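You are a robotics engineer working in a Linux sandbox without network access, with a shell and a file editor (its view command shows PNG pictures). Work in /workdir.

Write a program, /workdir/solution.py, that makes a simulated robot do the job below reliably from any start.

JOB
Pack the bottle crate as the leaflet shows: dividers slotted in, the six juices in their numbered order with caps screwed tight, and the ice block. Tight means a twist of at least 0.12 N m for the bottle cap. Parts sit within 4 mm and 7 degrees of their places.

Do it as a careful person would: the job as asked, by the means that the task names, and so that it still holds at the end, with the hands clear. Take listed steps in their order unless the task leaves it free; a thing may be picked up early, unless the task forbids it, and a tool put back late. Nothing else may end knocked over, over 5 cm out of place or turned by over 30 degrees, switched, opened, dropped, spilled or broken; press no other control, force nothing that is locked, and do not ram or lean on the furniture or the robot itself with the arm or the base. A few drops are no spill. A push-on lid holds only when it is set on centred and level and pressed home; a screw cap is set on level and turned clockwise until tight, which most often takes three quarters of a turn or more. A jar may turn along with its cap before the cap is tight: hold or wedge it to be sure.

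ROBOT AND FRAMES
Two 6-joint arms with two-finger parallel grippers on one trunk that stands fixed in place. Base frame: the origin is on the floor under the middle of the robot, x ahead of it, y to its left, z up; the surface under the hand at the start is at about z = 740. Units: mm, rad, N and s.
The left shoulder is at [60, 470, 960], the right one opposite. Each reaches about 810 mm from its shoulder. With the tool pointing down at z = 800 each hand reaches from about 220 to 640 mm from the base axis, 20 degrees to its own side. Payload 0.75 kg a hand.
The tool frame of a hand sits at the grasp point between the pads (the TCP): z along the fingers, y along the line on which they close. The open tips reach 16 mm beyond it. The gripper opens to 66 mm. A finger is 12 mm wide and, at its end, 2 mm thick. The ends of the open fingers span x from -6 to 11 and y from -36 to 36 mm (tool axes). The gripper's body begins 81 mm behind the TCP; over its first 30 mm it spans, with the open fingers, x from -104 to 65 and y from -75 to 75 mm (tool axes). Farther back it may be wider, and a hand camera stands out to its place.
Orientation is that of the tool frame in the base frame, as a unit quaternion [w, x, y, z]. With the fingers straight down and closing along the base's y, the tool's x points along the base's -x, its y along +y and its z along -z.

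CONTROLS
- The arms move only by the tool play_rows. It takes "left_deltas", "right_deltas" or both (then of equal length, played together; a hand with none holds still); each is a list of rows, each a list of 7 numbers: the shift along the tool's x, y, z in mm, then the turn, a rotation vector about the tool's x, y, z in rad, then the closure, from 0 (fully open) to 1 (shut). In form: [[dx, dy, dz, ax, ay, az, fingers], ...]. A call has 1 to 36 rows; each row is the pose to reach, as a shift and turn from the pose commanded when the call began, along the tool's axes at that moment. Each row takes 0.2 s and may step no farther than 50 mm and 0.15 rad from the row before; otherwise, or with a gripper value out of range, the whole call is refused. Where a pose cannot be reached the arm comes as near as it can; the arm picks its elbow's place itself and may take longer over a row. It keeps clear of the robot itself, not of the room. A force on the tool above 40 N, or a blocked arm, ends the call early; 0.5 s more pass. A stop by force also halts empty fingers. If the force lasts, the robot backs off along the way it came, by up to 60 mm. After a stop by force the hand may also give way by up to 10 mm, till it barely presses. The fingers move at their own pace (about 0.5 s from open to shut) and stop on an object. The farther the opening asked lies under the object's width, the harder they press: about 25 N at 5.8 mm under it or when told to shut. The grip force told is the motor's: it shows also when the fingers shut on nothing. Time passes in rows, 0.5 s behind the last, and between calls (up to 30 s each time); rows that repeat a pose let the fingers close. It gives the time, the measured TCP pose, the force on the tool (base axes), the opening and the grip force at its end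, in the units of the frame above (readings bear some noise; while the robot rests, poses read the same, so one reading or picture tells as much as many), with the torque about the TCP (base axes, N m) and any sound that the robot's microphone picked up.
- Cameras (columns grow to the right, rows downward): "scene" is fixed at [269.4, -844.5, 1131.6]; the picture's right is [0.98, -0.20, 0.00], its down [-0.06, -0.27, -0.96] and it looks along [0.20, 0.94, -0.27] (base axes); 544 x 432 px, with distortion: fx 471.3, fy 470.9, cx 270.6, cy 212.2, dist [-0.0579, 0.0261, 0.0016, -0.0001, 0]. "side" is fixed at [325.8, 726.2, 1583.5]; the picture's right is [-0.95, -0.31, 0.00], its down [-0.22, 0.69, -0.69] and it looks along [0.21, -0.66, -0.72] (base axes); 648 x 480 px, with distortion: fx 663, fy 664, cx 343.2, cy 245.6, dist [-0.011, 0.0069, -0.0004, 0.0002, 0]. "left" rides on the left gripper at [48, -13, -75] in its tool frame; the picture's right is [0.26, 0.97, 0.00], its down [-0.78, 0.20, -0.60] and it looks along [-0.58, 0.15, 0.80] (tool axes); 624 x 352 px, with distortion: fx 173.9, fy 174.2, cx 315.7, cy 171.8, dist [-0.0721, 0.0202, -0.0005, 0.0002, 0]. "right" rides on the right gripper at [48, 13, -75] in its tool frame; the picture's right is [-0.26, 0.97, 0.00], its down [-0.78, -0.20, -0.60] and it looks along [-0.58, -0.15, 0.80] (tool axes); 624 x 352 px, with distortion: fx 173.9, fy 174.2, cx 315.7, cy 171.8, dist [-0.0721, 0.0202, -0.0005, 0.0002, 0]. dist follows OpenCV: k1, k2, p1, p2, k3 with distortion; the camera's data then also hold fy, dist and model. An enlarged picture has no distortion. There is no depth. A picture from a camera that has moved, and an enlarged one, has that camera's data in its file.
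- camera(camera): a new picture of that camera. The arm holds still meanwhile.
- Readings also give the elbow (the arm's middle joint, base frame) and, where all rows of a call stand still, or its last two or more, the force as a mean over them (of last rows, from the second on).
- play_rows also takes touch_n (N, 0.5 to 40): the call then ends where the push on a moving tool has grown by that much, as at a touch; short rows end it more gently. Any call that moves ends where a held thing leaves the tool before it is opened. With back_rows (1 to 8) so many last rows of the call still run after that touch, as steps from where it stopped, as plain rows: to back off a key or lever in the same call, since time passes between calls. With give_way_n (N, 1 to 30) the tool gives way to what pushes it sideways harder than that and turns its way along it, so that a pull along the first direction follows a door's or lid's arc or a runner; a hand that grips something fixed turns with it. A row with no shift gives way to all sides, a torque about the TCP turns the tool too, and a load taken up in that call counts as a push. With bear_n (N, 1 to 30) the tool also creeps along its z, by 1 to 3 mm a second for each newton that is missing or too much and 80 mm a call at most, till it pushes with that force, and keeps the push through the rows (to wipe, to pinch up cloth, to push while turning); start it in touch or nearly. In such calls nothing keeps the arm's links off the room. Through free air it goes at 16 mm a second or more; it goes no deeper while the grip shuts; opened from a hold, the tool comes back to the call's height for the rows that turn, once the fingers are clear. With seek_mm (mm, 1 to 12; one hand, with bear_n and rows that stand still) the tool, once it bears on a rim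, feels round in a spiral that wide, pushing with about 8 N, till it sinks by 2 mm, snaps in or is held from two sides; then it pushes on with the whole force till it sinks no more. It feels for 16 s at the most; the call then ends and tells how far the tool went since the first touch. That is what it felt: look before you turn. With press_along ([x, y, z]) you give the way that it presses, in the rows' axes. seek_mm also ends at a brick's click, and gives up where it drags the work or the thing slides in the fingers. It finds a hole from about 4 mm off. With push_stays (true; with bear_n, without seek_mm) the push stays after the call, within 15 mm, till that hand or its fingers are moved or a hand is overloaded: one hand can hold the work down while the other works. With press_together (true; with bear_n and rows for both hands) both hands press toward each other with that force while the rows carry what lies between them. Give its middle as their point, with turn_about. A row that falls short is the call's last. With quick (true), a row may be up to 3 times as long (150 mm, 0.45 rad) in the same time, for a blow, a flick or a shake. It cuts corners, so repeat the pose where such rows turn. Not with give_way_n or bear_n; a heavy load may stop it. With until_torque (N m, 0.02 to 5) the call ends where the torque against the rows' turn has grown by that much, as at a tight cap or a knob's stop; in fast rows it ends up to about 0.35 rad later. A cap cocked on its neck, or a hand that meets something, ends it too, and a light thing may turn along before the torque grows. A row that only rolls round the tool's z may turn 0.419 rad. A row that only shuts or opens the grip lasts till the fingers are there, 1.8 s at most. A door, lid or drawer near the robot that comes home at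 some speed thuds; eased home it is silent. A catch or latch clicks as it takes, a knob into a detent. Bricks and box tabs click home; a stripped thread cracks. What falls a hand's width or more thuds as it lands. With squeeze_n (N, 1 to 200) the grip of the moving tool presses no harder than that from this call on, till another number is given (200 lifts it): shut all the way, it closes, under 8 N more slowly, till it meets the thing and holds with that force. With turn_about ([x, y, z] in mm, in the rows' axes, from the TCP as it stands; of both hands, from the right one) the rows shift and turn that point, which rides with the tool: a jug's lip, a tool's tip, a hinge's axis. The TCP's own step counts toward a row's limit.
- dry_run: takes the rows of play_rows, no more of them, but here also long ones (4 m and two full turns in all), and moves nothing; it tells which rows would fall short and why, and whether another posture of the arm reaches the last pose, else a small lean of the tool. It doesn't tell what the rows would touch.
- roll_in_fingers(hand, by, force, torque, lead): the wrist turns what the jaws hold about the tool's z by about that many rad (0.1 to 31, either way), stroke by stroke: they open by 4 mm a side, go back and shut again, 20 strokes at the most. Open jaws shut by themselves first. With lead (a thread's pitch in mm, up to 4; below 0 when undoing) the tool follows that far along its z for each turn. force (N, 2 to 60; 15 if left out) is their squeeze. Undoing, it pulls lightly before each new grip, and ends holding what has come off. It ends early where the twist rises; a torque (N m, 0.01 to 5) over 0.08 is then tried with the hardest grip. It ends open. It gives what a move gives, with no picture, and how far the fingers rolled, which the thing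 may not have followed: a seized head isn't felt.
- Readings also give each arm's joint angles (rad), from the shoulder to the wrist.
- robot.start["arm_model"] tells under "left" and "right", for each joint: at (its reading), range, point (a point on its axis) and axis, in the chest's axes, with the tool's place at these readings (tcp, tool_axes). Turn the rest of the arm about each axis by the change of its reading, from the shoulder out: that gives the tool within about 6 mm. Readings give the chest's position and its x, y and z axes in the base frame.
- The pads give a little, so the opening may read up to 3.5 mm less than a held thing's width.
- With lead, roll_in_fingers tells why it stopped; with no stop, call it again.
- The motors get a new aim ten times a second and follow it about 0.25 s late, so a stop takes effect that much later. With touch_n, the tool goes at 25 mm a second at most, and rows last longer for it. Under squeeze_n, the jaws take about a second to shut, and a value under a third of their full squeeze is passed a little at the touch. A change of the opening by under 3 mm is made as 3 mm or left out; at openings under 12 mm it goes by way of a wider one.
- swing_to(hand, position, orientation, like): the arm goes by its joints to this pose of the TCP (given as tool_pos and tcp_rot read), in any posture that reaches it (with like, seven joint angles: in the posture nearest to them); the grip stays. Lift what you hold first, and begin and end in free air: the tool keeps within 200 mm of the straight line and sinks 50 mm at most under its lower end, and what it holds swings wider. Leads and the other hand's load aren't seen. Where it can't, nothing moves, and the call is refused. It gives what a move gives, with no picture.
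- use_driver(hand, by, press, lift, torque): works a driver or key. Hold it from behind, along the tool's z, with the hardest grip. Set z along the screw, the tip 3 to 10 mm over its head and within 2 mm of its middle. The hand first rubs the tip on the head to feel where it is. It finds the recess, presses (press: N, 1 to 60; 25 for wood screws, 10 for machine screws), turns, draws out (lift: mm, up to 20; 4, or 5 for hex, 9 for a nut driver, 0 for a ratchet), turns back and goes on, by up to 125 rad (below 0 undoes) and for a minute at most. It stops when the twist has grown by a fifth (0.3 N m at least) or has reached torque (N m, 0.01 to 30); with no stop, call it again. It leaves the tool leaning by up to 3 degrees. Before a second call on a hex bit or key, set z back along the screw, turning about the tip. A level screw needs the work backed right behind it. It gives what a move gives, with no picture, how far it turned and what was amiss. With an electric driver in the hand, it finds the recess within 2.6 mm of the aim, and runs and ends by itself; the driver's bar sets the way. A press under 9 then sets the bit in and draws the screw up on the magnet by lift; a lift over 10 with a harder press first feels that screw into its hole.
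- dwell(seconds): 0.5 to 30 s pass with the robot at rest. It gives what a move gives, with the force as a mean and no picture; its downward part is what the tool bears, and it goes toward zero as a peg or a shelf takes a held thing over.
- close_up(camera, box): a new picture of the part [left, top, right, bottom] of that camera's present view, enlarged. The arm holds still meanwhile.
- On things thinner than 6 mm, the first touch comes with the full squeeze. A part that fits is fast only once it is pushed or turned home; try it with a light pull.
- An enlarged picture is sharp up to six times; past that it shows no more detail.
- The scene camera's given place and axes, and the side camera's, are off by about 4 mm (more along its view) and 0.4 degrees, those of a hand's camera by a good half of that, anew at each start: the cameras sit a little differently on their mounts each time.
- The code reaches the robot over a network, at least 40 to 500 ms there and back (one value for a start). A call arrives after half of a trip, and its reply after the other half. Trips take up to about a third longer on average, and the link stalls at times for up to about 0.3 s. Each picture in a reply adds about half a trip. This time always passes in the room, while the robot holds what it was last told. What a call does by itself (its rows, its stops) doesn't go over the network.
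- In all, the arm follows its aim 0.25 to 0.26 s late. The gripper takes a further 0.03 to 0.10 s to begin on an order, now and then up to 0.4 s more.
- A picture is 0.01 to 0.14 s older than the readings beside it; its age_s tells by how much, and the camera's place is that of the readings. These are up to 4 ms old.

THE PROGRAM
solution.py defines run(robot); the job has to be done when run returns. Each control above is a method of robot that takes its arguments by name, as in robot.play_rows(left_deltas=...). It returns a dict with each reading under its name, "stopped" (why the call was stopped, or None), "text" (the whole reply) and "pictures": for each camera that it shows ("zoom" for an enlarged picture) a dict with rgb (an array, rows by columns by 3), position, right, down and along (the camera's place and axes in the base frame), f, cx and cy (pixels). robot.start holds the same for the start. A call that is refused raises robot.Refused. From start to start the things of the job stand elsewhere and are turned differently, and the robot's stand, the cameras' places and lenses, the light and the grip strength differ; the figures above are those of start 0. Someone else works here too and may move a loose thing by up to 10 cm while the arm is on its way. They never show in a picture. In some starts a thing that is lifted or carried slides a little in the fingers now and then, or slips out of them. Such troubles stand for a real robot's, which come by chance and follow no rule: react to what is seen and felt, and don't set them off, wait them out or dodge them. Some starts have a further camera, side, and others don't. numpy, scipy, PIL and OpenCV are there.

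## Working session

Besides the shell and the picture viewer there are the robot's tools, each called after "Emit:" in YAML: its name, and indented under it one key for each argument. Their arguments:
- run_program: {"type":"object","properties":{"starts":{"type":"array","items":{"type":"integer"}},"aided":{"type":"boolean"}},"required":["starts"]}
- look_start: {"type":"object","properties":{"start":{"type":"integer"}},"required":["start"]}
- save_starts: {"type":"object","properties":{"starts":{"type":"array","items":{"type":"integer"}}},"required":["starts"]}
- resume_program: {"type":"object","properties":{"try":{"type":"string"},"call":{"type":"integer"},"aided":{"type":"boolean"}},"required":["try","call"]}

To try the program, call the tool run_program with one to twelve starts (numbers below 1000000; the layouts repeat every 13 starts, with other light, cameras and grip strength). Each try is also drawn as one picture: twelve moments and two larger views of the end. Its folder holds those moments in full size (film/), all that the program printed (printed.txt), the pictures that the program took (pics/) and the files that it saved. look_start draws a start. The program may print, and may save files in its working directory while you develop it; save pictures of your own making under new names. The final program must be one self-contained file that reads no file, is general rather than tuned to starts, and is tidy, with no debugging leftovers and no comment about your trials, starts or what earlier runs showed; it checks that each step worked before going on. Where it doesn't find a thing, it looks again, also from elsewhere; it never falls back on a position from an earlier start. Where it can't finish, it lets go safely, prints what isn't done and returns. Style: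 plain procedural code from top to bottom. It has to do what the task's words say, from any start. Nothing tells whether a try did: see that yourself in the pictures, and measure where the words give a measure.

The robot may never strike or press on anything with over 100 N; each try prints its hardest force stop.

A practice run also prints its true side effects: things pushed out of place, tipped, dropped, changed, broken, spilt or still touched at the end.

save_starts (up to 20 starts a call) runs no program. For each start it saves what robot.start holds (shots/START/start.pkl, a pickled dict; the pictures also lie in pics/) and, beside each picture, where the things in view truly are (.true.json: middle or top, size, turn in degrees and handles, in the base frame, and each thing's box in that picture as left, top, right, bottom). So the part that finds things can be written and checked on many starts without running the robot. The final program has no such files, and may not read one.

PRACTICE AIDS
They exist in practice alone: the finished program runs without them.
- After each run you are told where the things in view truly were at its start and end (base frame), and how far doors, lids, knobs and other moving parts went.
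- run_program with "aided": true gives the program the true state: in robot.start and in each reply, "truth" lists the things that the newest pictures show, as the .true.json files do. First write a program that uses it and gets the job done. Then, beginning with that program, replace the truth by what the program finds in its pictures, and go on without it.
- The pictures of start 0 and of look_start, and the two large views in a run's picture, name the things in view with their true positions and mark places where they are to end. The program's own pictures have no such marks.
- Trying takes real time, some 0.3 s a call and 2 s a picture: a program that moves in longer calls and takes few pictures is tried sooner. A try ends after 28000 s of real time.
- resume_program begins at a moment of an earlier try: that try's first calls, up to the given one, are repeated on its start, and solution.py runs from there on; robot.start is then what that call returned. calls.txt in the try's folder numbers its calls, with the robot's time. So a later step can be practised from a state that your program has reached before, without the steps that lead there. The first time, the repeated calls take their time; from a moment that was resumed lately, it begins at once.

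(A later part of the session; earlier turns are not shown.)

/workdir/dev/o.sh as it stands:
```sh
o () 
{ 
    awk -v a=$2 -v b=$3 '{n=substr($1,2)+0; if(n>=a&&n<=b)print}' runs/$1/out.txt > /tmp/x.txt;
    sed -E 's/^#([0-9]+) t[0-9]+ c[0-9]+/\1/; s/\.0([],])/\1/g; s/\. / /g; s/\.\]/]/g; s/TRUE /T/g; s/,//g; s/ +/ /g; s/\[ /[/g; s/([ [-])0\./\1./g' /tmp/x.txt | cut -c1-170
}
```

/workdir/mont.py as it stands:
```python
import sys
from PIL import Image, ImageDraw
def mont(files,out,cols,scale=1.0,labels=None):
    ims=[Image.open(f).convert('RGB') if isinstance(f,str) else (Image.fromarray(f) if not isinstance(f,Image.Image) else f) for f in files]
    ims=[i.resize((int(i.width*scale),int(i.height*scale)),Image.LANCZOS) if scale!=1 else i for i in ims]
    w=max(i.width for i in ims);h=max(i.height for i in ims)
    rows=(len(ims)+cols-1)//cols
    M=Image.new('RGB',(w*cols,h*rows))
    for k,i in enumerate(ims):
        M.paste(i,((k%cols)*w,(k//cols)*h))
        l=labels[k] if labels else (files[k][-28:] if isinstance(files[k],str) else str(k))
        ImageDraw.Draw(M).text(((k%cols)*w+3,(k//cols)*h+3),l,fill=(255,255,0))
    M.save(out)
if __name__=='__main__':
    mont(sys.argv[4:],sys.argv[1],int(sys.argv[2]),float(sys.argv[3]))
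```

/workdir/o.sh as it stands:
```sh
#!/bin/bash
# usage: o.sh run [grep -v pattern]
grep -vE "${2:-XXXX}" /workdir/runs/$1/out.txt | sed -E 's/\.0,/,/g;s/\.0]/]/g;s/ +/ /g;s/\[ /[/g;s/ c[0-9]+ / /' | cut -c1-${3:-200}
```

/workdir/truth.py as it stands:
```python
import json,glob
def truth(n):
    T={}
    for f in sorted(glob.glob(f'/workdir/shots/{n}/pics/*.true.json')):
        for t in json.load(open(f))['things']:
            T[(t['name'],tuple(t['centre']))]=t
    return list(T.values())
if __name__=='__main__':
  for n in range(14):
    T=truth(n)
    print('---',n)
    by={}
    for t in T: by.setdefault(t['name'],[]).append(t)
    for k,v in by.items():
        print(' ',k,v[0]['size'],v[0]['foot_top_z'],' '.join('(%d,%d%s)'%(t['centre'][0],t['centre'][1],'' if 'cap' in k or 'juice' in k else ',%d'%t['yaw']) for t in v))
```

```bash
cd /workdir; cat src/p2_shapes.py | sed -n 1,170p; cat src/p3_fit.py
```

```text
# ---------------------------------------------------------------- the things' shapes
# Each thing's frame lies in the middle of its foot, z up. The crate has its ice
# compartment toward +x and its label toward -y.

TABLE = 740.0
FLOOR = 6.0
CELLS = {n + 1: (-72.0 + 56 * (n % 3), -28.0 + 56 * (n // 3)) for n in range(6)}
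SEATS = {"long": [upright(-16, 0, FLOOR)],
         "short": [upright(-44, 0, FLOOR, PI / 2), upright(12, 0, FLOOR, PI / 2)],
         "ice": [upright(85, 0, FLOOR, PI / 2)]}
RACK_SLOTS = {"short a": -36.0, "short b": 0.0, "long": 36.0}
HALF_LENGTH = {"long": 81.5, "short": 53.5, "ice": 50.0}
HEIGHT = {"crate": 66.0, "long": 58.0, "short": 58.0, "bottle": 128.0, "cap": 16.0, "ice": 88.0, "rack": 22.0}
CAP_RADIUS = 16.5
NECK_RADIUS = 13.3


def block(x0, x1, y0, y1, z0, z1):
    return [[x0, y0, z0], [x1, y1, z1]]


def centred(hx, hy, z0, z1):
    return block(-hx, hx, -hy, hy, z0, z1)


RAILS = [block(-50, 50, y + s * 5.5 - 3, y + s * 5.5 + 3, 6, 22) for y in RACK_SLOTS.values() for s in (-1, 1)]
SOLIDS = {kind: np.array(blocks, float) for kind, blocks in {
    "crate": [block(-106, 106, -62, -54, 0, 66), block(-106, 106, 54, 62, 0, 66), block(-106, -98, -62, 62, 0, 66),
              block(98, 106, -62, 62, 0, 66), block(66, 72, -62, 62, 0, 66), centred(106, 62, 0, FLOOR)],
    "rack": [centred(60.3, 53.2, 0, 6)] + RAILS,
    "long": [centred(81.5, 2, 0, 58)],
    "short": [centred(53.5, 2, 0, 58)],
    "ice": [centred(49, 10, 0, 87)],
    "bottle": [centred(23.3, 15, 0, 89), centred(15, 23.3, 0, 89), centred(20.3, 20.3, 0, 89), centred(15, 15, 88, 96),
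               centred(11.8, 5, 88, 128), centred(5, 11.8, 88, 128), centred(9, 9, 88, 128)],
    "cap": [centred(15, 6.3, 0, 16), centred(6.3, 15, 0, 16), centred(11.5, 11.5, 0, 16)],
}.items()}
EXTENT = {kind: norm(blocks[:, 1].max(0) - blocks[:, 0].min(0)) / 2 for kind, blocks in SOLIDS.items()}

# Slices of a finger: from z, to z, half width, inner face, outer face (beyond the half opening).
FINGER = [(8, 16, 7.5, 0, 5.5), (0, 8, 10, 0.8, 9), (-12, 0, 14, 1.6, 15), (-28, -12, 19.5, 2.8, 21),
          (-60, -28, 28, 4.4, 28), (-78, -60, 22, 7, 28)]
FINGER_X = 3.0
HAND_BODY = np.array([block(-25, 25, -75, 75, -100, -75), block(-112, 35, -24, 24, -140, -95), block(40, 64, -25, 25, -95, -70),
                      block(-34, 34, -34, 34, -230, -95)], float)


def finger_blocks(width):
    return np.array([block(FINGER_X - hx, FINGER_X + hx, *sorted((s * (width / 2 + a), s * (width / 2 + b))), z0, z1)
                     for z0, z1, hx, a, b in FINGER for s in (-1, 1)])


def segment(a, b, step=3.0):
    """Points along a straight edge, each followed by the edge's direction."""
    a, b = np.array(a, float), np.array(b, float)
    n = max(1, int(norm(b - a) / step))
    return np.hstack([a + (np.arange(n)[:, None] + 0.5) / n * (b - a), np.ones((n, 1)) * (b - a) / norm(b - a)])


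def finger_edges():
    """The outline of the open fingers as their own camera sees it."""
    parts = []
    for s in (-1, 1):
        far, near = np.array([-1.88, s * 33.26, TIP]), np.array([8.55, s * 33.26, TIP])
        far_edge, near_edge = np.array([-0.322, s * 0.08, -1]), np.array([0.193, s * 0.468, -1])
        parts += [segment(far + 3 * far_edge, far + 22 * far_edge, 0.7), segment(near + near_edge, near + 22 * near_edge, 0.7),
                  segment(0.85 * far + 0.15 * near, 0.1 * far + 0.9 * near, 0.4)]
    return np.vstack(parts)


def outline(half, radius, z, step=2.5):
    """Points round a level square with rounded corners (a circle if half == radius)."""
    core, parts = half - radius, []
    n = max(2, int(radius * PI / 2 / step))
    for k in range(4):
        a = (np.arange(n) + 0.5) / n * PI / 2
        arc = np.c_[core + radius * np.cos(a), core + radius * np.sin(a), np.full(n, z), -np.sin(a), np.cos(a), np.zeros(n)]
        part = np.vstack([arc, segment((half, -core, z), (half, core, z), step)]) if core else arc
        parts.append((part.reshape(-1, 3) @ rot_z(k * PI / 2).T).reshape(-1, 6))
    return np.vstack(parts)


def facing(edge, eye, rise=0.0):
    """The part of an outline whose wall, sloping inward by rise, is turned to the eye."""
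    normal = np.c_[edge[:, 4], -edge[:, 3], np.full(len(edge), rise)]
    sight = eye - edge[:, :3]
    return edge[(normal * sight).sum(1) > 0.06 * np.linalg.norm(sight, axis=1)]


def rounded_silhouette(a, b, radius, eye, outward=(), step=2.5):
    """Where the eye's rays graze a cylinder from a to b, on the side given by the outward directions."""
    a, b = np.array(a, float), np.array(b, float)
    axis = (b - a) / norm(b - a)
    to_eye = eye - a - axis * ((eye - a) @ axis)
    if norm(to_eye) < 1.05 * radius:
        return []
    u, c = to_eye / norm(to_eye), radius / norm(to_eye)
    normals = [c * u + s * math.sqrt(1 - c * c) * cross(axis, u) for s in (-1, 1)]
    return [segment(a + radius * n, b + radius * n, step) for n in normals if all(n @ o >= 0 for o in outward)]


def box_edges(lo, hi, step=3.0, margin=2.0):
    parts = []
    for i in range(3):
        if hi[i] - lo[i] > 3 * margin:
            for u in (lo, hi):
                for v in (lo, hi):
                    a = np.zeros(3)
                    a[(i + 1) % 3], a[(i + 2) % 3] = u[(i + 1) % 3], v[(i + 2) % 3]
                    parts.append(segment(a + np.eye(3)[i] * (lo[i] + margin), a + np.eye(3)[i] * (hi[i] - margin), step))
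    return parts


def plate_edges(kind):
    h, parts = HALF_LENGTH[kind], []
    slots, z0, z1 = ((-28, 28), 30, 54) if kind == "long" else ((0,), 4, 28)
    stops = [-h] + list(slots) + [h]
    broken = [(a + 5, b - 5) for a, b in zip(stops, stops[1:])]
    for y in (-2, 2):
        parts += [segment((a, y, 58), (b, y, 58)) for a, b in (broken if kind == "long" else [(4 - h, h - 4)])]
        parts += [segment((a, y, 0), (b, y, 0)) for a, b in (broken if kind == "short" else [(4 - h, h - 4)])]
        parts += [segment((x, y, 4), (x, y, 54), 2.0) for x in (-h, h)]
    return parts


def crate_edges():
    parts = box_edges((-106, -62, 0), (106, 62, 66))
    parts += [segment((-96, y, 66), (96, y, 66)) for y in (-54, 54)]
    return parts + [segment((x, -52, 66), (x, 52, 66)) for x in (-98, 66, 72, 98)]


def rack_edges():
    parts = box_edges((-60.3, -53.2, 0), (60.3, 53.2, 6))
    return parts + [segment((lo[0] + 2, y, 22), (hi[0] - 2, y, 22), 5.0) for lo, hi in RAILS for y in (lo[1], hi[1])]


SHARP_EDGES = {"crate": np.vstack(crate_edges()), "rack": np.vstack(rack_edges()),
               "long": np.vstack(plate_edges("long")), "short": np.vstack(plate_edges("short"))}
BODY_CORNER = 10.0
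BOTTLE_RINGS = [(outline(23.4, BODY_CORNER, 1.0), 0.0), (outline(24.1, BODY_CORNER, 47.6), 0.0), (outline(24.1, BODY_CORNER, 85.7), 0.0),
                (outline(15.3, 15.3, 104.3), 0.5)]
SHOULDER_RING, NECK_TOP = outline(23.4, BODY_CORNER, 90.0), outline(12.9, 12.9, 127.8, 1.5)
CAP_TOP, CAP_FOOT = outline(16.4, 16.4, 15.7, 1.5), outline(16.5, 16.5, 0.2, 1.5)
ICE_ROUND = 5.0


def edges_of(kind, eye):
    """Edge points of a thing as seen from the eye, both in the thing's frame."""
    if kind in SHARP_EDGES:
        return SHARP_EDGES[kind]
    if kind == "cap":
        return np.vstack([CAP_TOP, facing(CAP_FOOT, eye)] + rounded_silhouette((0, 0, 1), (0, 0, 15), CAP_RADIUS, eye, (), 1.5))
    if kind == "bottle":
        parts = [NECK_TOP, facing(SHOULDER_RING * (1, 1, 1, -1, -1, 1), eye, 0.0)] + [facing(ring, eye, rise) for ring, rise in BOTTLE_RINGS]
        parts += rounded_silhouette((0, 0, 108), (0, 0, 126), NECK_RADIUS, eye)
        c = 23.5 - BODY_CORNER
        for x in (-1, 1):
            for y in (-1, 1):
                parts += rounded_silhouette((c * x, c * y, 5), (c * x, c * y, 88), BODY_CORNER, eye, ((x, 0, 0), (0, y, 0)))
        return np.vstack(parts)
    half, middle, axes, parts = np.array([50, 11, 44]) - ICE_ROUND, np.array([0, 0, 44]), np.eye(3), []
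    for i in range(3):
        for s in (-1, 1):
            for t in (-1, 1):
                u, v = s * axes[(i + 1) % 3], t * axes[(i + 2) % 3]
                a = middle + (u + v) * half
                parts += rounded_silhouette(a - axes[i] * half, a + axes[i] * half, ICE_ROUND, eye, (u, v), 2.0)
    return np.vstack(parts)


# ---------------------------------------------------------------- fitting shapes to pictures
# A view is a picture with its camera's pose "T"; a thing has a "kind" and a pose "T".
# Both carry "slack": how far (mm, rad) the fit may shift and turn them.

STANDING = (8, 8, 0.3, 0.002, 0.002, 0.15)
LOOSE = (8, 8, 8, 0.15, 0.15, 0.15)
FIXED = (0.01,) * 3 + (1e-4,) * 3
CALIBRATED = (1.2, 1.2, 1.2, 0.004, 0.004, 0.004)
UNCALIBRATED = (12, 12, 12, 0.07, 0.07, 0.07)


def pixels(view, P):
    Y = apply(inv(view["T"]), P)
    return Y[..., :2] / np.maximum(Y[..., 2:], 1.0) * view["f"] + view["c"], Y


def in_frame(view, u, Y, margin=3):
    h, w = view["rgb"].shape[:2]
    return (Y[..., 2] > 20) & (u[..., 0] > margin) & (u[..., 0] < w - 1 - margin) & (u[..., 1] > margin) & (u[..., 1] < h - 1 - margin)


def grid_pixels(view, grid, P):
    """Row and column, in the picture with a rim of one pixel, of the points P shifted to each place of the grid."""
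    back = inv(view["T"])
    x, y, z = apply(back, grid).T.astype(np.float32)[..., None] + (back[:3, :3] @ P.T).astype(np.float32)[:, None]
    scale = np.float32(view["f"]) / np.maximum(z, np.float32(0.01))
    return tuple(np.clip(v * scale + np.float32(c + 1.5), 0, size + 1).astype(np.int32)
                 for v, c, size in zip((y, x), view["c"][::-1], view["rgb"].shape))


def lookup(image, u):
    u = np.asarray(u, np.float32)
    return cv2.remap(image, u[..., 0], u[..., 1], cv2.INTER_LINEAR, borderValue=0)


def gradients(view):
    if "gradients" not in view:
        soft = np.log(cv2.GaussianBlur(view["rgb"].astype(np.float32), (0, 0), 0.8) + 25)
        view["gradients"] = cv2.Sobel(soft, cv2.CV_32F, 1, 0) / 8, cv2.Sobel(soft, cv2.CV_32F, 0, 1) / 8
    return view["gradients"]


def hidden(P, eye, T, blocks, shrink=0.3):
    """Which points have one of the blocks between them and the eye."""
    back = inv(T)
    eye = apply(back, eye)
    d = (apply(back, P) - eye).T[:, None]
    d = 1 / np.where(np.abs(d) < 1e-9, 1e-9, d).astype(np.float32)
    a, b = ((side - eye).T[..., None].astype(np.float32) * d for side in (blocks[:, 0] + shrink, blocks[:, 1] - shrink))
    enter, leave = np.minimum(a, b).max(0), np.maximum(a, b).min(0)
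    return ((np.minimum(leave, 1) > enter) & (leave > 0)).any(0)


def unhidden(view, P, others):
    """Which points lie in the picture, behind neither the hands nor the other things."""
    eye = view["T"][:3, 3]
    seen = in_frame(view, *pixels(view, P))
    for T, blocks in view["hands"]:
        seen[seen] = ~hidden(P[seen], eye, view["T"] @ T, blocks, -1.0)
    if seen.any():
        middle = P.mean(0)
        ray, size = middle - eye, np.linalg.norm(P - middle, axis=1).max()
        for other in others:
            d = other["T"][:3, 3] + other["T"][:3, 2] * HEIGHT[other["kind"]] / 2 - eye
            if norm(d - ray * min(max(d @ ray / (ray @ ray), 0), 1)) < size + EXTENT[other["kind"]]:
                seen[seen] = ~hidden(P[seen], eye, other["T"], SOLIDS[other["kind"]])
    return seen


def seen_edges(view, thing, others):
    edges = thing["edges"] if "edges" in thing else edges_of(thing["kind"], apply(inv(thing["T"]), view["T"][:3, 3]))
    return edges[unhidden(view, apply(thing["T"], edges[:, :3]), others)]


def project_edges(view, T, edges):
    P = apply(T, edges[:, :3])
    u, Y = pixels(view, P)
    t = pixels(view, P + 0.5 * edges[:, 3:] @ T[:3, :3].T)[0] - u
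    t /= np.linalg.norm(t, axis=1, keepdims=True) + 1e-9
    return P, Y, u, np.c_[-t[:, 1], t[:, 0]]


def match_edges(view, u, n, reach):
    """Distance along each normal to the likeliest edge of that direction, and that edge's strength."""
    s = np.arange(-reach, reach + 0.01, 0.5 if reach < 7 else 1.0)
    gx, gy = (lookup(g, u[:, None] + s[None, :, None] * n[:, None]) for g in gradients(view))
    nx, ny = n[:, None, :1].astype(np.float32), n[:, None, 1:].astype(np.float32)
    across, along = (np.sqrt(g * g @ np.ones(3, np.float32)) for g in (gx * nx + gy * ny, gy * nx - gx * ny))
    strength = np.maximum(across - along, 0)
    strength[:, 1:-1] *= (across[:, 1:-1] >= across[:, :-2]) & (across[:, 1:-1] > across[:, 2:])
    strength[:, [0, -1]] = 0
    merit = np.minimum(strength, 0.05 + 0.1 * strength) * np.exp(-0.5 * (s / (0.7 * reach)) ** 2)
    i, j = np.arange(len(u)), np.clip(merit.argmax(1), 1, len(s) - 2)
    curve = np.minimum(across[i, j - 1] - 2 * across[i, j] + across[i, j + 1], -1e-9)
    return s[j] + (s[1] - s[0]) * np.clip(0.5 * (across[i, j - 1] - across[i, j + 1]) / curve, -1, 1), strength[i, j]


def fit(views, things, others=(), reaches=(10, 8, 6, 4, 3, 2.5, 2.5)):
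    """Move views and things, within their slack, till the things' edges lie on the pictures' edges.

    Each thing gets a "score" (the share of its visible edges that was found), a "count" of
    visible edge points and a "spread" (the uncertainty of its pose).
    """
    items = list(views) + list(things)
    others = [t for t in things if t["kind"] in SOLIDS] + [o for o in others if all(o.get("name") != t.get("name") for t in things)]
    pivots = [apply(v["T"], (0, 0, 90)) for v in views] + [apply(t["T"], (0, 0, HEIGHT.get(t["kind"], 0) / 2)) for t in things]
    prior = 1 / np.concatenate([item["slack"] for item in items]) ** 2
    moved, edges = np.zeros(len(prior)), {}
    for turn, reach in enumerate(reaches):
        rows, errors, weights, owners = [], [], [], []
        for i, view in enumerate(views):
            for k, thing in enumerate(things, len(views)):
                if turn % 3 == 0:
                    edges[i, k] = seen_edges(view, thing, others)
                if len(edges[i, k]) < 3:
                    continue
                P, Y, u, n = project_edges(view, thing["T"], edges[i, k])
                error, strength = match_edges(view, u, n, reach)
                G = (np.c_[n, -(n * Y[:, :2]).sum(1) / Y[:, 2]] * view["f"] / Y[:, 2:]) @ view["T"][:3, :3].T
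                J = np.zeros((len(P), len(prior)))
                J[:, 6 * i:6 * i + 6] = -np.c_[G, cross(P - pivots[i], G)]
                J[:, 6 * k:6 * k + 6] = np.c_[G, cross(P - pivots[k], G)]
                rows.append(J)
                errors.append(error)
                weights.append(np.clip((strength - 0.005) / 0.012, 0, 1))
                owners.append(np.full(len(P), k))
        if not rows:
            for thing in things:
                thing.update(score=0.0, count=0, spread=np.array(thing["slack"], float))
            return
        J, error, weight, owner = np.vstack(rows), np.concatenate(errors), np.concatenate(weights), np.concatenate(owners)
        step = np.zeros(len(prior))
        for scale in (0.6, 0.45, 0.35, 0.3):
            w = 0.5 * weight / (1 + ((error - J @ step) / (scale * reach + 0.3)) ** 2) ** 2
            H = (J.T * w) @ J + np.diag(prior)
            step = np.linalg.solve(H, (J.T * w) @ error - prior * moved)
        moved += step
        for k, item in enumerate(items):
            item["T"] = nudge(item["T"], step[6 * k:6 * k + 6], pivots[k])
            pivots[k] = pivots[k] + step[6 * k:6 * k + 3]
    found = weight * (np.abs(error - J @ step) < 1.3)
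    spread = np.sqrt(np.diag(np.linalg.inv(H)))
    for k, thing in enumerate(things, len(views)):
        count = int((owner == k).sum())
        thing.update(score=float(found[owner == k].sum() / max(count, 20)), count=count, spread=spread[6 * k:6 * k + 6])


def edge_maps(view, blur):
    """Edge strength for eight directions, smeared so that a near miss counts."""
    if ("maps", blur) not in view:
        gx, gy = gradients(view)
        xx, xy, yy = (cv2.transform(p, np.ones((1, 3))) for p in (gx * gx, gx * gy, gy * gy))
        maps = []
        for a in np.arange(8) * PI / 8:
            across = np.maximum(xx * math.cos(a) ** 2 + xy * math.sin(2 * a) + yy * math.sin(a) ** 2, 0)
            strength = np.clip(np.sqrt(across) - 1.5 * np.sqrt(np.maximum(xx + yy - across, 0)) - 0.003, 0, 0.03) / 0.03
            strength = cv2.dilate(strength, np.ones((2 * blur - 1, 2 * blur - 1), np.uint8))
            maps.append(cv2.GaussianBlur(strength, (0, 0), blur))
        maps = np.array(maps)
        view["maps", blur] = np.pad((maps - 0.6 * maps.mean(0)).astype(np.float16), ((0, 0), (1, 1), (1, 1)))
    return view["maps", blur]


def sweep(views, thing, radius, yaws=(0.0,), others=(), step=2.0, blur=2, keep=3, parts=None):
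    """The likeliest poses of a thing, slid over the table within the radius and turned by the yaws."""
    line = np.arange(-(radius // step), radius // step + 1) * step
    grid = np.array([(x, y, 0) for x in line for y in line if x * x + y * y <= radius ** 2 + 1])
    others = [o for o in others if o.get("name") != thing.get("name")]
    found = []
    for yaw in yaws:
        T = nudge(thing["T"], np.array([0, 0, 0, 0, 0, yaw]), thing["T"][:3, 3])
        group = [dict(kind=kind, T=T @ offset) for kind, offset in parts or [(thing["kind"], np.eye(4))]]
        total, count = np.zeros(len(grid)), 0
        for view in views:
            for member in group:
                edges = seen_edges(view, member, group + others)
                edges = edges[::1 + len(edges) * len(group) // 130]
                if len(edges):
                    P, _, _, n = project_edges(view, member["T"], edges)
                    direction = np.rint(np.arctan2(n[:, 1], n[:, 0]) / (PI / 8)).astype(int) % 8
                    total += edge_maps(view, blur)[(direction, *grid_pixels(view, grid, P))].sum(1, dtype=np.float32)
                    count += len(edges)
        total /= count + 20
        for _ in range(keep):
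            best = total.argmax()
            found.append((total[best], shift(*grid[best]) @ T))
            total[np.linalg.norm(grid - grid[best], axis=1) < 2.5 * step] = -1
    return [T for _, T in sorted(found, key=lambda item: -item[0])[:keep]]
```

```bash
cd /workdir; . dev/o.sh; o 041_start29 140 200 | cut -c1-260; ls runs/041_start29/o* | head -80
```

```text
141 plan long right lean 24.00 cost 1.29 drop .00 <362.5 -26.3 745.7 y-89.8 t0.4> [] draw [0 0 0]
144 refind long right <656.3 -258.6 744.9 y-99.4 t0.1> .85 169 moved [-.3 -.5 -1.1] T[663 -258 775] y-99.0 t0 err [-6.7 -.6 -1.1] -.4
147 at grip long [-0 -.8 -.2] [.2 -.1 .1]
148 shut long 2.90 29.80
154 held long [.95] 2 in hand [-.7 .1 .1] [.5 .3 .7] T[366 -30 840] y-90.0 t0 err [-7.4 1 -.7] -.4
154 line up [2.1 -2 -3.5] [.3 -.3 -.6]
159 held long [.92] 2 in hand [.1 -.2 .1] [.1 -.2 .3] T[369 -26 845] y-89.0 t1 err [-6.9 .9 -.3] -.9
159 line up [-1.2 1.2 1.1] [.1 .3 -.1]
164 held long [.91] 2 in hand [-.1 .1 -.1] [0 .2 -.1] T[365 -26 844] y-89.0 t1 err [-6.6 .5 -1 ] -.2
164 line up [-1.1 -3.2 -.1] [-.3 -.3 .6]
169 held long [.93] 2 in hand [-.1 .1 .1] [-.1 -0 -.2] T[368 -29 843] y-89.0 t0 err [-7.4 1.2 -.7] -.4
169 line up [.3 1.5 1.4] [.2 .2 .3]
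173 lowered 53.00 [1.6 -1 3.3] [.5 -2.2 7]
175 held long [.94] 2 in hand [.7 .1 -.4] [-.5 -2.1 -.6] T[368 -29 827] y-88.0 t3 err [-6.6 1.4 .1] -.7
175 entered 8.55 [-.3 .2 5.4]
175 CAUGHT
178 held long [.92] 2 in hand [-.1 -.2 -0 ] [.5 -.7 .8] T[370 -26 848] y-89.0 t3 err [-7 .9 .3] -.5
178 line up [-3.1 3.1 5.2] [.3 3.1 .4]
183 held long [.85] 2 in hand [-0 .1 0 ] [.1 .2 -.1] T[368 -29 842] y-90.0 t0 err [-6.3 .8 0 ] -.2
183 line up [1.4 1.6 -.4] [-0 -.2 -.3]
188 held long [.89] 2 in hand [.1 -0 0 ] [.1 -.3 .2] T[368 -26 845] y-90.0 t1 err [-6.6 1 .2] -.4
188 line up [-1.7 1 1.9] [-0 .5 -.5]
192 held long [.92] 2 in hand [.1 .1 .2] [-.1 .1 -.2] T[367 -28 842] y-89.0 t0 err [-6.9 .8 -.1] -.8
192 line up [.6 -.4 -.1] [-0 -.3 .2]
193 lowered 53.00 [2.3 -.1 2.5] [-1.6 -3.2 7.9]
195 held long [.91] 2 in hand [.5 -.1 -.7] [-.8 -2.5 -.5] T[369 -27 827] y-89.0 t3 err [-7.7 .5 -.8] .1
195 entered 9.18 [-.5 .7 5.5]
195 CAUGHT
198 held long [.92] 2 in hand [.1 -.1 -0 ] [.7 -.8 .7] T[369 -26 849] y-89.0 t4 err [-6.2 .6 -.4] -.5
198 line up [-2.9 2.5 5.8] [.5 3.7 -.6]
runs/041_start29/o001_45_refindbottle5.jpg
runs/041_start29/o002_62_refindcap3.jpg
runs/041_start29/o003_91_refindcap2.jpg
runs/041_start29/o004_103_refindcap5.jpg
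runs/041_start29/o005_129_refindcap6.jpg
runs/041_start29/o006_144_refindlong.jpg
runs/041_start29/o007_154_fitlong.jpg
runs/041_start29/o008_159_fitlong.jpg
runs/041_start29/o009_164_fitlong.jpg
runs/041_start29/o010_169_fitlong.jpg
runs/041_start29/o011_175_fitlong.jpg
runs/041_start29/o012_178_fitlong.jpg
runs/041_start29/o013_183_fitlong.jpg
runs/041_start29/o014_188_fitlong.jpg
runs/041_start29/o015_192_fitlong.jpg
runs/041_start29/o016_195_fitlong.jpg
runs/041_start29/o017_198_fitlong.jpg
runs/041_start29/o018_203_fitlong.jpg
runs/041_start29/o019_208_fitlong.jpg
runs/041_start29/o020_213_fitlong.jpg
runs/041_start29/o021_219_fitlong.jpg
runs/041_start29/o022_222_fitlong.jpg
runs/041_start29/o023_227_fitlong.jpg
runs/041_start29/o024_232_fitlong.jpg
runs/041_start29/o025_236_fitlong.jpg
runs/041_start29/o026_241_fitlong.jpg
runs/041_start29/o027_244_fitlong.jpg
runs/041_start29/o028_247_fitlong.jpg
runs/041_start29/o029_252_fitlong.jpg
runs/041_start29/o030_257_fitlong.jpg
runs/041_start29/o031_262_fitlong.jpg
runs/041_start29/o032_269_fitlong.jpg
runs/041_start29/o033_274_fitlong.jpg
runs/041_start29/o034_279_fitlong.jpg
runs/041_start29/o035_284_fitlong.jpg
runs/041_start29/o036_287_fitlong.jpg
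runs/041_start29/o037_290_fitlong.jpg
runs/041_start29/o038_295_fitlong.jpg
runs/041_start29/o039_298_fitlong.jpg
runs/041_start29/out.txt
```

View /workdir/runs/041_start29/o011_175_fitlong.jpg

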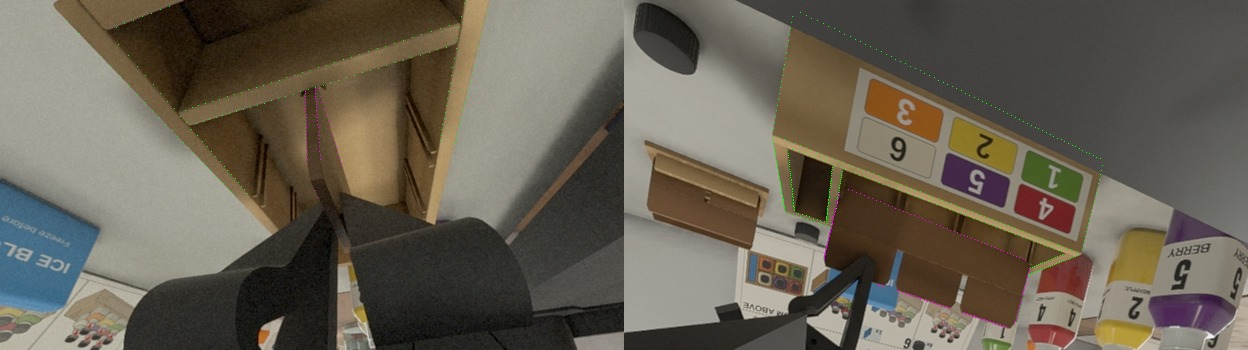

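```bash
cd /workdir; cat dev/harness.py; cat dev/lib.py; ls runs/041_start29 | grep -v '^o0' | head -40; ls runs/041_start29/pics | wc -l
```

```text
# ================= development harness
import pickle as _pk, time as _tm, traceback as _tb, os as _os, json as _js
np.set_printoptions(precision=1, suppress=True, linewidth=200)
_out = open('out.txt', 'w')
_S = dict(n=0, truth=None, pics=0)
def _fmt(a):
    if isinstance(a, float): return '%.2f' % a
    if isinstance(a, np.ndarray) and a.shape == (4, 4): return '<%.1f %.1f %.1f y%.1f t%.1f>' % (*a[:3, 3], yaw_of(a) / DEG, min(tilt_of(a), PI - tilt_of(a)) / DEG)
    return str(a)
def trace(*a):
    print('#%d t%.0f c%.0f' % (_S['n'], link.get('now', {}).get('t', 0), _tm.process_time()), *[_fmt(x) for x in a], file=_out, flush=True)
class _Proxy:
    def __init__(s, r): s._r = r; s.start = r.start; s.Refused = r.Refused
    def __getattr__(s, k):
        f = getattr(s._r, k)
        def g(**kw):
            _S['n'] += 1
            r = f(**kw)
            if r.get('truth'): _S['truth'] = r['truth']
            if r.get('stopped'): trace('STOPPED', k, r['stopped'])
            for key in r:
                if 'sound' in key: trace('SOUND', r[key])
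            return r
        return g
def checkpoint(tag):
    _pk.dump(dict(arms=arms, world=world, link={k: v for k, v in link.items() if k not in ('robot', 'now', 'views', 'lenses')}), open('state_%d.pkl' % _S['n'], 'wb'))
    trace('CHECKPOINT', tag)
def restore(robot, path):
    d = _pk.load(open(path, 'rb')); arms.update(d['arms']); [a.setdefault('evidence', np.tile([[10.0, 0, 10], [0, 10, 10]], (6, 1, 1))) for a in arms.values()]; world.clear(); world.update(d['world']); link.update(d['link']); link.update(robot=robot, now=robot.start); link['clutter'] = None if isinstance(link['clutter'], np.ndarray) else link['clutter']
    _S['n'] = int(path.split('_')[-1][:-4])
    link['lenses'] = _pk.load(open('/workdir/shots/%d/start.pkl' % (int(path.split('_start')[1].split('/')[0]) % 20), 'rb'))['pictures']
def draw(view, things, others=()):
    img = (255 * (view['rgb'] / 255.) ** 0.7).astype(np.uint8)
    oo = [t for t in things if t['kind'] in SOLIDS] + [o for o in others if all(o.get('name') != t.get('name') for t in things)]
    for t in things:
        e = seen_edges(view, t, oo)
        if len(e):
            for x, y in project_edges(view, t['T'], e)[2].round().astype(int): img[y, x] = (0, 255, 0) if t['kind'] in ('crate', 'rack', 'cap') else (255, 0, 255)
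    return img
def show(tag, views, things, others=()):
    _S['pics'] += 1
    ims = [draw(v, things, others) for v in views]; h = max(i.shape[0] for i in ims)
    cv2.imwrite('o%03d_%d_%s.jpg' % (_S['pics'], _S['n'], tag.replace(' ', '')), np.hstack([np.pad(i, ((0, h - i.shape[0]), (0, 0), (0, 0))) for i in ims])[..., ::-1], [1, 92])
def keep(tag, obj):
    def slim(o):
        if isinstance(o, dict): return {k: slim(v) for k, v in o.items() if k not in ('gradients', 'colours') and not isinstance(k, tuple)}
        if isinstance(o, (list, tuple)): return type(o)(slim(v) for v in o)
        return o
    _pk.dump(slim(obj), open('k_%d_%s.pkl' % (_S['n'], tag.replace(' ', '')), 'wb'))
_KIND = {'bottle crate': 'crate', 'long divider': 'long', 'short divider': 'short', 'ice block': 'ice', 'juice bottle': 'bottle', 'bottle cap': 'cap'}
def truth_error(thing):
    L = _S['truth'] or []
    L = [t for t in (L['things'] if isinstance(L, dict) else L) if _KIND.get(t['name']) == thing['kind']]
    if not L: return ''
    c = apply(thing['T'], (0, 0, HEIGHT[thing['kind']] / 2)); t = min(L, key=lambda t: norm(c - t['centre']))
    return 'TRUE %s y%s t%s err %s %.1f' % (t['centre'], t['yaw'], t['tilt'], c - t['centre'], wrap(yaw_of(thing['T']) / DEG - t['yaw'], 90 if thing['kind'] == 'bottle' else 180))
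_REC = []
def record(*a):
    import sys
    _REC.append((_S['n'], [sys._getframe(k).f_code.co_name for k in (2, 3, 4)], arms[a[0]]['held'], link['now'][a[0] + '_contact_force']) + a)
_run = run
def run(robot):
    robot = _Proxy(robot); _S['truth'] = robot.start.get('truth')
    try:
        dev_run(robot)
    except Exception:
        trace('EXC', _tb.format_exc()); print('EXC', _tb.format_exc()[-300:])
    trace('END'); _pk.dump(_REC, open('rec.pkl', 'wb'))
def dev_run(robot): _run(robot)
START=int(_os.getcwd().split('_start')[1])
def resume(robot, run, call): restore(robot, '/workdir/runs/%s_start%d/state_%d.pkl' % (run, START, call))
import glob,pickle,sys,json,time
sys.path.append('/workdir')
from mont import mont
for f in sorted(glob.glob('/workdir/src/p*.py')): exec(compile(open(f).read(),f,'exec'))
record=truth_error=trace=show=keep=checkpoint=lambda *a:None
np.set_printoptions(precision=2,suppress=True,linewidth=170)
def oldview(l):
    p=l['pic'];U,_,V=np.linalg.svd(np.array([p['right'],p['down'],p['along']],float).T);T=pose(U@V,p['position'])
    v=dict(rgb=p['rgb'],f=p['f'],c=np.array([p['cx'],p['cy']]),T=T,told=T,hand=l['cam'],hands=[],slack=FIXED)
    if l['cam'] in SIDE:
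        h=l['cam'];M=MOUNT0[h];v['q']=inverse(h,T@inv(M),700);v['width']=l['r'][h+'_width'];v['hands']=[(inv(M),finger_blocks(v['width']))]
    return v
MOUNT0={'left':pose(rot([-0.5436,-0.4197,1.2653]),[47.46,-12.39,-74.52]),'right':pose(rot([-0.4477,-0.5841,1.7595]),[47.29,12.31,-75.47])}
def draw(view,things,others=(),s=1,gamma=1):
    img=view['rgb'] if gamma==1 else (255*(view['rgb']/255.)**gamma).astype(np.uint8)
    img=cv2.resize(img,None,fx=s,fy=s,interpolation=cv2.INTER_CUBIC) if s!=1 else img.copy()
    oo=[t for t in things if t['kind'] in SOLIDS]+[o for o in others if all(o.get('name')!=t.get('name') for t in things)]
    for t in things:
        e=seen_edges(view,t,oo)
        if len(e):
            u=project_edges(view,t['T'],e)[2]
            for x,y in ((u+.5)*s-.5).round().astype(int): img[y,x]=(0,255,0) if t['kind']!='bottle' else (0,255,255)
    return img
from truth import truth
KIND={'bottle crate':'crate','long divider':'long','short divider':'short','ice block':'ice','juice bottle':'bottle','bottle cap':'cap'}
def true_things(n):
    return [dict(name='t%d'%i,kind=KIND[t['name']],T=upright(t['centre'][0],t['centre'][1],t['foot_top_z'][0],t['yaw']*DEG),slack=STANDING) for i,t in enumerate(truth(n%13))]

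def load_survey(n):
    L=pickle.load(open(f'/workdir/runs/008_start{n}/log.pkl','rb'))
    for h in SIDE: arms[h]=dict(offset=np.zeros(6),mount=MOUNT[h],held=None)
    V=[]
    for l in L:
        if l['cam'] in SIDE:
            v=oldview(l);v['read']=inverse(v['hand'],v['T']@inv(MOUNT[v['hand']]),np.inf);v['slack']=CALIBRATED
            if l['tag']=='survey': V.append(v)
            elif v['width']>60:
                globals()['zoom']=lambda h,b:v
                assert measure_mount(v['hand'])
    for v in V: refresh(v);v['hands']=[(inv(arms[v['hand']]['mount']),finger_blocks(66))]
    return V
STARTS=(7,8,9,10,11,12,14,15,16,17,18,19)

def load_state(path):
    d=pickle.load(open('/workdir/runs/'+path,'rb')); arms.update(d['arms']); world.clear(); world.update(d['world']); link.update(d['link'])
def trace(*a): print(*[('<%.0f %.0f %.0f y%.0f>'%(*x[:3,3],yaw_of(x)/DEG) if isinstance(x,np.ndarray) and x.shape==(4,4) else '%.2f'%x if isinstance(x,float) else x) for x in a])
calls.txt
film
film.png
k_317_survey.pkl
k_334_survey.pkl
k_351_survey.pkl
k_368_survey.pkl
k_385_survey.pkl
k_402_survey.pkl
k_419_survey.pkl
k_436_survey.pkl
k_43_survey.pkl
k_453_survey.pkl
k_470_survey.pkl
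k_89_survey.pkl
out.txt
pics
printed.txt
rec.pkl
solution.py
state_299.pkl
state_317.pkl
state_334.pkl
state_351.pkl
state_368.pkl
state_385.pkl
state_402.pkl
state_419.pkl
state_43.pkl
state_436.pkl
state_453.pkl
state_470.pkl
state_67.pkl
state_89.pkl
376
```

```bash
cd /workdir; ls runs/041_start29/pics | grep -E '^(17[0-9])' ; sed -n 168,178p runs/041_start29/calls.txt | cut -c1-200; cat src/p4_arm.py
```

```text
170_zoom.json
170_zoom.png
168 327.9 s close_up
169 328.3 s close_up
170 329.8 s play_rows
171 330.8 s play_rows
172 331.7 s play_rows
173 333.3 s play_rows
174 333.8 s close_up
175 334.2 s close_up
176 336.0 s play_rows
177 336.5 s close_up
178 336.8 s close_up
# ---------------------------------------------------------------- moving the arms
# The motors' readings differ from the true joint angles by an "offset" per joint. The joints
# also sag and stick, so every command is set ahead of the wanted angles by that much.

MOUNT = {"left": pose(rot([-0.5436, -0.4197, 1.2653]), [47.46, -12.39, -74.52]),
         "right": pose(rot([-0.4477, -0.5841, 1.7595]), [47.29, 12.31, -75.47])}
MASS = {"bottle": 0.22, "ice": 0.17, "long": 0.02, "short": 0.02, "cap": 0.0}
STALL_LOAD = 12.0

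link = {}
arms = {}
world = {}


def connect(robot):
    link.update(robot=robot, now=robot.start, lenses=robot.start["pictures"], clutter=None)
    world.clear()
    for hand in SIDE:
        aim = pose(Rotation.from_quat(np.roll(robot.start[hand + "_tcp_rot"], -1)).as_matrix(), robot.start[hand + "_tool_pos"])
        arms[hand] = dict(offset=np.zeros(6), mount=MOUNT[hand], aim=aim, aim_known=False, closure=0.0, held=None, grip=None,
                          evidence=np.tile([[10.0, 0, 10], [0, 10, 10]], (6, 1, 1)))


def call(control, **arguments):
    try:
        link["now"] = getattr(link["robot"], control)(**arguments)
    except link["robot"].Refused as refusal:
        raise Trouble(f"{control} was refused: {refusal}") from None
    return link["now"]


def width(hand):
    return link["now"][hand + "_width"]


def joints(hand):
    """True joint angles: the readings, sharpened by the finer reading of the tool's place, and their offsets."""
    q = np.delete(np.array(link["now"][hand + "_joint angles"], float), 2)
    p = forward(hand, q)[:3, 3]
    J = np.array([(forward(hand, q + d)[:3, 3] - p) / 1e-4 for d in 1e-4 * np.eye(6)]).T
    return q + J.T @ np.linalg.solve(J @ J.T + 1e4 * np.eye(3), link["now"][hand + "_tool_pos"] - p) + arms[hand]["offset"]


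def tool(hand):
    return forward(hand, joints(hand))


def joint_loads(hand, q, name):
    """The torques (N m) of the weights about the shoulder and the elbow, with this thing or none in the hand."""
    T, elbow, wrist = chain(hand, q)
    out = np.append((wrist - SHOULDER[hand])[:2], 0)
    weights = ((0.88, elbow), (0.4, wrist), (0.9, wrist + 70 * T[:3, 2]), (MASS[world[name]["kind"]] if name else 0.0, T[:3, 3]))
    return [9.81e-3 * sum(m * (p - o) @ out / norm(out) for m, p in weights) for o in (SHOULDER[hand], elbow)]


def too_heavy(hand, T, name):
    return joint_loads(hand, inverse(hand, T, np.inf), name)[0] > STALL_LOAD - 0.9


def usual_sag_and_friction(hand, q):
    """By how much each joint hangs under its load, and by how much it trails either way."""
    shoulder_load, elbow_load = joint_loads(hand, q, arms[hand]["held"])
    return np.array([[0, 2.55 * shoulder_load, 2.1 * elbow_load, 0, 1.5, 0],
                     [1.5, 1.5 * shoulder_load, 1.6 * max(elbow_load, 1.0), 3, 3, 2.5]]) / 1000


def sag_and_friction(hand, q):
    evidence = arms[hand]["evidence"]
    return usual_sag_and_friction(hand, q) * np.linalg.solve(evidence[..., :2], evidence[..., 2:])[..., 0].T


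def learn(hand, command, way):
    """Note where the joints came to rest after going that way, to scale their sag and friction by it."""
    q = joints(hand)
    sag, friction = usual_sag_and_friction(hand, q)
    row = np.c_[sag, -way * friction, q - arms[hand]["offset"] - command] * np.abs(way)[:, None] / 0.003
    arms[hand]["evidence"] += row[:, :2, None] * row[:, None]


def play(hand, aims, **options):
    """Send commanded poses as rows; tells why the arm was stopped, or None."""
    arm, poses = arms[hand], []
    for aim in aims:
        last = poses[-1] if poses else arm["aim"]
        only_rolls = np.allclose(aim[:3, 2:], last[:3, 2:], 0, 1e-7)
        n = int(max(norm(aim[:3, 3] - last[:3, 3]) / 48, angle_between(aim, last) / (0.4 if only_rolls else 0.122))) + 1
        poses += [between(last, aim, (i + 1) / n) for i in range(n)]
    while poses:
        first = arm["aim"]
        count = next((i for i, T in enumerate(poses) if i == 36 or angle_between(first, T) > 2.7), len(poses))
        part, poses = poses[:count], poses[count:]
        steps = [inv(first) @ T for T in part]
        rows = [[*map(float, D[:3, 3]), *map(float, rotvec(D)), arm["closure"]] for D in steps]
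        stopped = call("play_rows", **{hand + "_deltas": rows}, **options)["stopped"]
        arm["aim"] = part[-1]
        if stopped:
            arm.update(aim=forward(hand, joints(hand) - arm["offset"]), aim_known=False)
            return stopped
    return None


def in_short_steps(hand, q, path):
    """The same path with steps that the elbow and the shoulder, which rises slowly under load, keep up with."""
    for goal in path:
        spare = np.clip((STALL_LOAD - joint_loads(hand, q, arms[hand]["held"])[0]) / 2.2, 0.3, 1) if goal[1] < q[1] else 1
        yield from np.linspace(q, goal, int(np.abs((goal - q)[1:3] / (0.075 * spare, 0.14)).max()) + 2)[1:]
        q = goal


def follow(hand, path, free=True):
    """Lead the arm through these true joint angles, through free air or against something."""
    arm, q, aims = arms[hand], joints(hand), []
    sag, friction = sag_and_friction(hand, q)
    aimed = inverse(hand, arm["aim"], np.inf)
    pull = np.zeros(6) if aimed is None else aimed + arm["offset"] - q + sag
    lead = np.clip(pull / friction, -1, 1)
    unexplained = (pull - lead * friction) * ((path[-1] - q) * lead > 0) * (free and len(path) == 1)
    way = np.zeros(6)
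    for goal in in_short_steps(hand, q, path):
        lead, way, q = np.clip(lead + (goal - q) / 0.0015, -1, 1), np.clip(way + (goal - q) / 0.008, -1, 1), goal
        sag, friction = sag_and_friction(hand, q)
        command = q - arm["offset"] - sag + lead * friction + unexplained
        command[2] = max(command[2], BEND + 0.1)
        aims.append(forward(hand, command))
    before = joints(hand)  #DBG
    stopped = play(hand, aims)
    record(hand, before, q, command, lead, sag, friction, joints(hand), arm["offset"], free)  #DBG
    if free and not stopped and np.abs(joints(hand) - q).max() < 0.025:
        learn(hand, command, np.trunc(way))
    return stopped


def fix_aim(hand):
    """After a stop the commanded pose is only guessed; a swing on the spot makes it known again."""
    arm, q = arms[hand], joints(hand)
    if not arm["aim_known"]:
        q = q - arm["offset"] - sag_and_friction(hand, q)[0]
        aim = forward(hand, q)
        call("swing_to", hand=hand, position=aim[:3, 3].tolist(), like=np.insert(q, 2, 0).tolist(),
             orientation=np.roll(Rotation.from_matrix(aim[:3, :3]).as_quat(), 1).tolist())
        arm.update(aim=aim, aim_known=True)


def slide(hand, goal, step=25.0, free=True):
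    """Move the tool on a straight line."""
    start = tool(hand)
    n = int(max(norm(goal[:3, 3] - start[:3, 3]) / step, angle_between(start, goal) / 0.09)) + 1
    path = [inverse(hand, between(start, goal, (i + 1) / n), REACH + 5) for i in range(n)]
    if any(q is None for q in path):
        raise Trouble(f"the {hand} arm does not reach")
    return follow(hand, path, free)


def settle(hand, goal, within=0.8, tries=3):
    for _ in range(tries):
        if norm(tool(hand)[:3, 3] - goal[:3, 3]) > within or angle_between(tool(hand), goal) > 0.008:
            slide(hand, goal)


def set_fingers(hand, opening, **options):
    arms[hand]["closure"] = float(np.clip(1 - opening / OPENING, 0, 1))
    play(hand, [arms[hand]["aim"]], **options)
    return width(hand)


# ---------------------------------------------------------------- taking pictures

def camera_pose(hand, q):
    return forward(hand, q) @ arms[hand]["mount"]


def hand_blocks(hand, eye_pose):
    return inv(eye_pose) @ tool(hand), np.vstack([finger_blocks(width(hand)), HAND_BODY])


def zoom(hand, box):
    """An undistorted view of that part of a hand camera's picture."""
    picture = link["robot"].close_up(camera=hand, box=[int(v) for v in box])["pictures"]["zoom"]
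    u, _, vt = np.linalg.svd(np.array([picture["right"], picture["down"], picture["along"]], float).T)
    read = inverse(hand, pose(u @ vt, picture["position"]) @ inv(MOUNT[hand]), np.inf)
    T = camera_pose(hand, read + arms[hand]["offset"])
    return dict(rgb=picture["rgb"], f=picture["f"], c=np.array([picture["cx"], picture["cy"]]), T=T, believed=T, hand=hand, read=read,
                slack=CALIBRATED, hands=[(inv(arms[hand]["mount"]), finger_blocks(width(hand))), hand_blocks(OTHER[hand], T)])


def zoom_on(hand, points, margin=12.0):
    """A view that holds these points, with a margin in mm round them."""
    lens = link["lenses"][hand]
    size = np.array(lens["rgb"].shape[1::-1])
    Y = apply(inv(camera_pose(hand, joints(hand))), points)
    Y[:, 2] = np.maximum(Y[:, 2], 40)
    x = np.clip(Y[:, :2] / Y[:, 2:], -1.6, 1.6)
    r2 = (x * x).sum(1, keepdims=True)
    u = x * (1 + lens["dist"][0] * r2 + lens["dist"][1] * r2 * r2) * lens["f"] + (lens["cx"], lens["cy"])
    pad = margin * lens["f"] / Y[:, 2:]
    low, high = (u - pad).min(0), (u + pad).max(0)
    half = size / 2 * np.clip(((high - low) / size).max(), 1 / 6, 0.7)
    middle = np.clip((low + high) / 2, half, size - half)
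    return zoom(hand, [*(middle - half), *(middle + half)])


def corners(thing):
    low, high = SOLIDS[thing["kind"]][:, 0].min(0), SOLIDS[thing["kind"]][:, 1].max(0)
    return apply(thing["T"], [(x, y, z) for x in (low[0], high[0]) for y in (low[1], high[1]) for z in (low[2], high[2])])


def looking_at(hand, point, heading, lean, distance, roll=0.0):
    """The tool pose that has the point in the part of the picture that the fingers leave free."""
    T = tool_at((0, 0, 0), heading, lean) @ upright(0, 0, 0, roll)
    return shift(*(np.asarray(point) - apply(T @ arms[hand]["mount"], distance * np.array([0, -0.45, 0.89])))) @ T
```

```bash
cd /workdir; ls runs/041_start29/pics | grep png | tr '\n' ' ' | cut -c1-3000; python3 - <<'E'
import cv2
im=cv2.imread('/workdir/runs/041_start29/o011_175_fitlong.jpg')
a=im[40:260,220:440]; a=cv2.resize(a,None,fx=4,fy=4,interpolation=cv2.INTER_CUBIC)
im=cv2.imread('/workdir/runs/041_start29/o010_169_fitlong.jpg')
b=im[40:260,220:440]; b=cv2.resize(b,None,fx=4,fy=4,interpolation=cv2.INTER_CUBIC)
import numpy as np
cv2.imwrite('/workdir/m.png',np.hstack([a,b]))
E
```

```text
000_left.png 000_right.png 000_scene.png 000_side.png 003_zoom.png 004_zoom.png 006_zoom.png 009_zoom.png 011_zoom.png 015_zoom.png 016_zoom.png 019_zoom.png 021_zoom.png 023_zoom.png 027_zoom.png 030_zoom.png 032_zoom.png 035_zoom.png 038_zoom.png 043_zoom.png 045_zoom.png 048_zoom.png 051_zoom.png 053_zoom.png 058_zoom.png 071_zoom.png 078_zoom.png 092_zoom.png 095_zoom.png 097_zoom.png 099_zoom.png 101_zoom.png 104_zoom.png 106_zoom.png 108_zoom.png 111_zoom.png 125_zoom.png 140_zoom.png 151_zoom.png 154_zoom.png 170_zoom.png 181_zoom.png 182_zoom.png 186_zoom.png 187_zoom.png 191_zoom.png 192_zoom.png 196_zoom.png 197_zoom.png 203_zoom.png 204_zoom.png 206_zoom.png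 207_zoom.png 211_zoom.png 212_zoom.png 216_zoom.png 217_zoom.png 221_zoom.png 222_zoom.png 224_zoom.png 225_zoom.png 227_zoom.png 228_zoom.png 232_zoom.png 233_zoom.png 237_zoom.png 238_zoom.png 243_zoom.png 244_zoom.png 249_zoom.png 250_zoom.png 252_zoom.png 253_zoom.png 257_zoom.png 258_zoom.png 263_zoom.png 264_zoom.png 267_zoom.png 268_zoom.png 272_zoom.png 273_zoom.png 275_zoom.png 276_zoom.png 278_zoom.png 279_zoom.png 283_zoom.png 285_zoom.png 289_zoom.png 290_zoom.png 294_zoom.png 295_zoom.png 301_zoom.png 302_zoom.png 306_zoom.png 308_zoom.png 312_zoom.png 313_zoom.png 317_zoom.png 318_zoom.png 320_zoom.png 321_zoom.png 323_zoom.png 324_zoom.png 328_zoom.png 329_zoom.png 332_zoom.png 333_zoom.png 338_zoom.png 340_zoom.png 342_zoom.png 344_zoom.png 346_zoom.png 349_zoom.png 351_zoom.png 353_zoom.png 357_zoom.png 359_zoom.png 361_zoom.png 363_zoom.png 365_zoom.png 367_zoom.png 369_zoom.png 371_zoom.png 375_zoom.png 377_zoom.png 379_zoom.png 381_zoom.png 383_zoom.png 385_zoom.png 387_zoom.png 389_zoom.png 393_zoom.png 395_zoom.png 397_zoom.png 399_zoom.png 401_zoom.png 403_zoom.png 405_zoom.png 407_zoom.png 411_zoom.png 413_zoom.png 415_zoom.png 417_zoom.png 419_zoom.png 421_zoom.png 423_zoom.png 425_zoom.png 429_zoom.png 431_zoom.png 433_zoom.png 435_zoom.png 437_zoom.png 439_zoom.png 441_zoom.png 443_zoom.png 447_zoom.png 449_zoom.png 451_zoom.png 453_zoom.png 455_zoom.png 457_zoom.png 459_zoom.png 461_zoom.png 465_zoom.png 467_zoom.png 469_zoom.png 471_zoom.png 473_zoom.png 475_zoom.png 477_zoom.png 479_zoom.png 482_zoom.png 484_zoom.png 487_zoom.png 489_zoom.png 491_zoom.png 493_zoom.png 495_zoom.png 497_zoom.png 500_zoom.png 502_zoom.png 504_zoom.png 507_zoom.png 509_zoom.png 511_zoom.png 513_zoom.png 515_zoom.png 519_zoom.png 
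```

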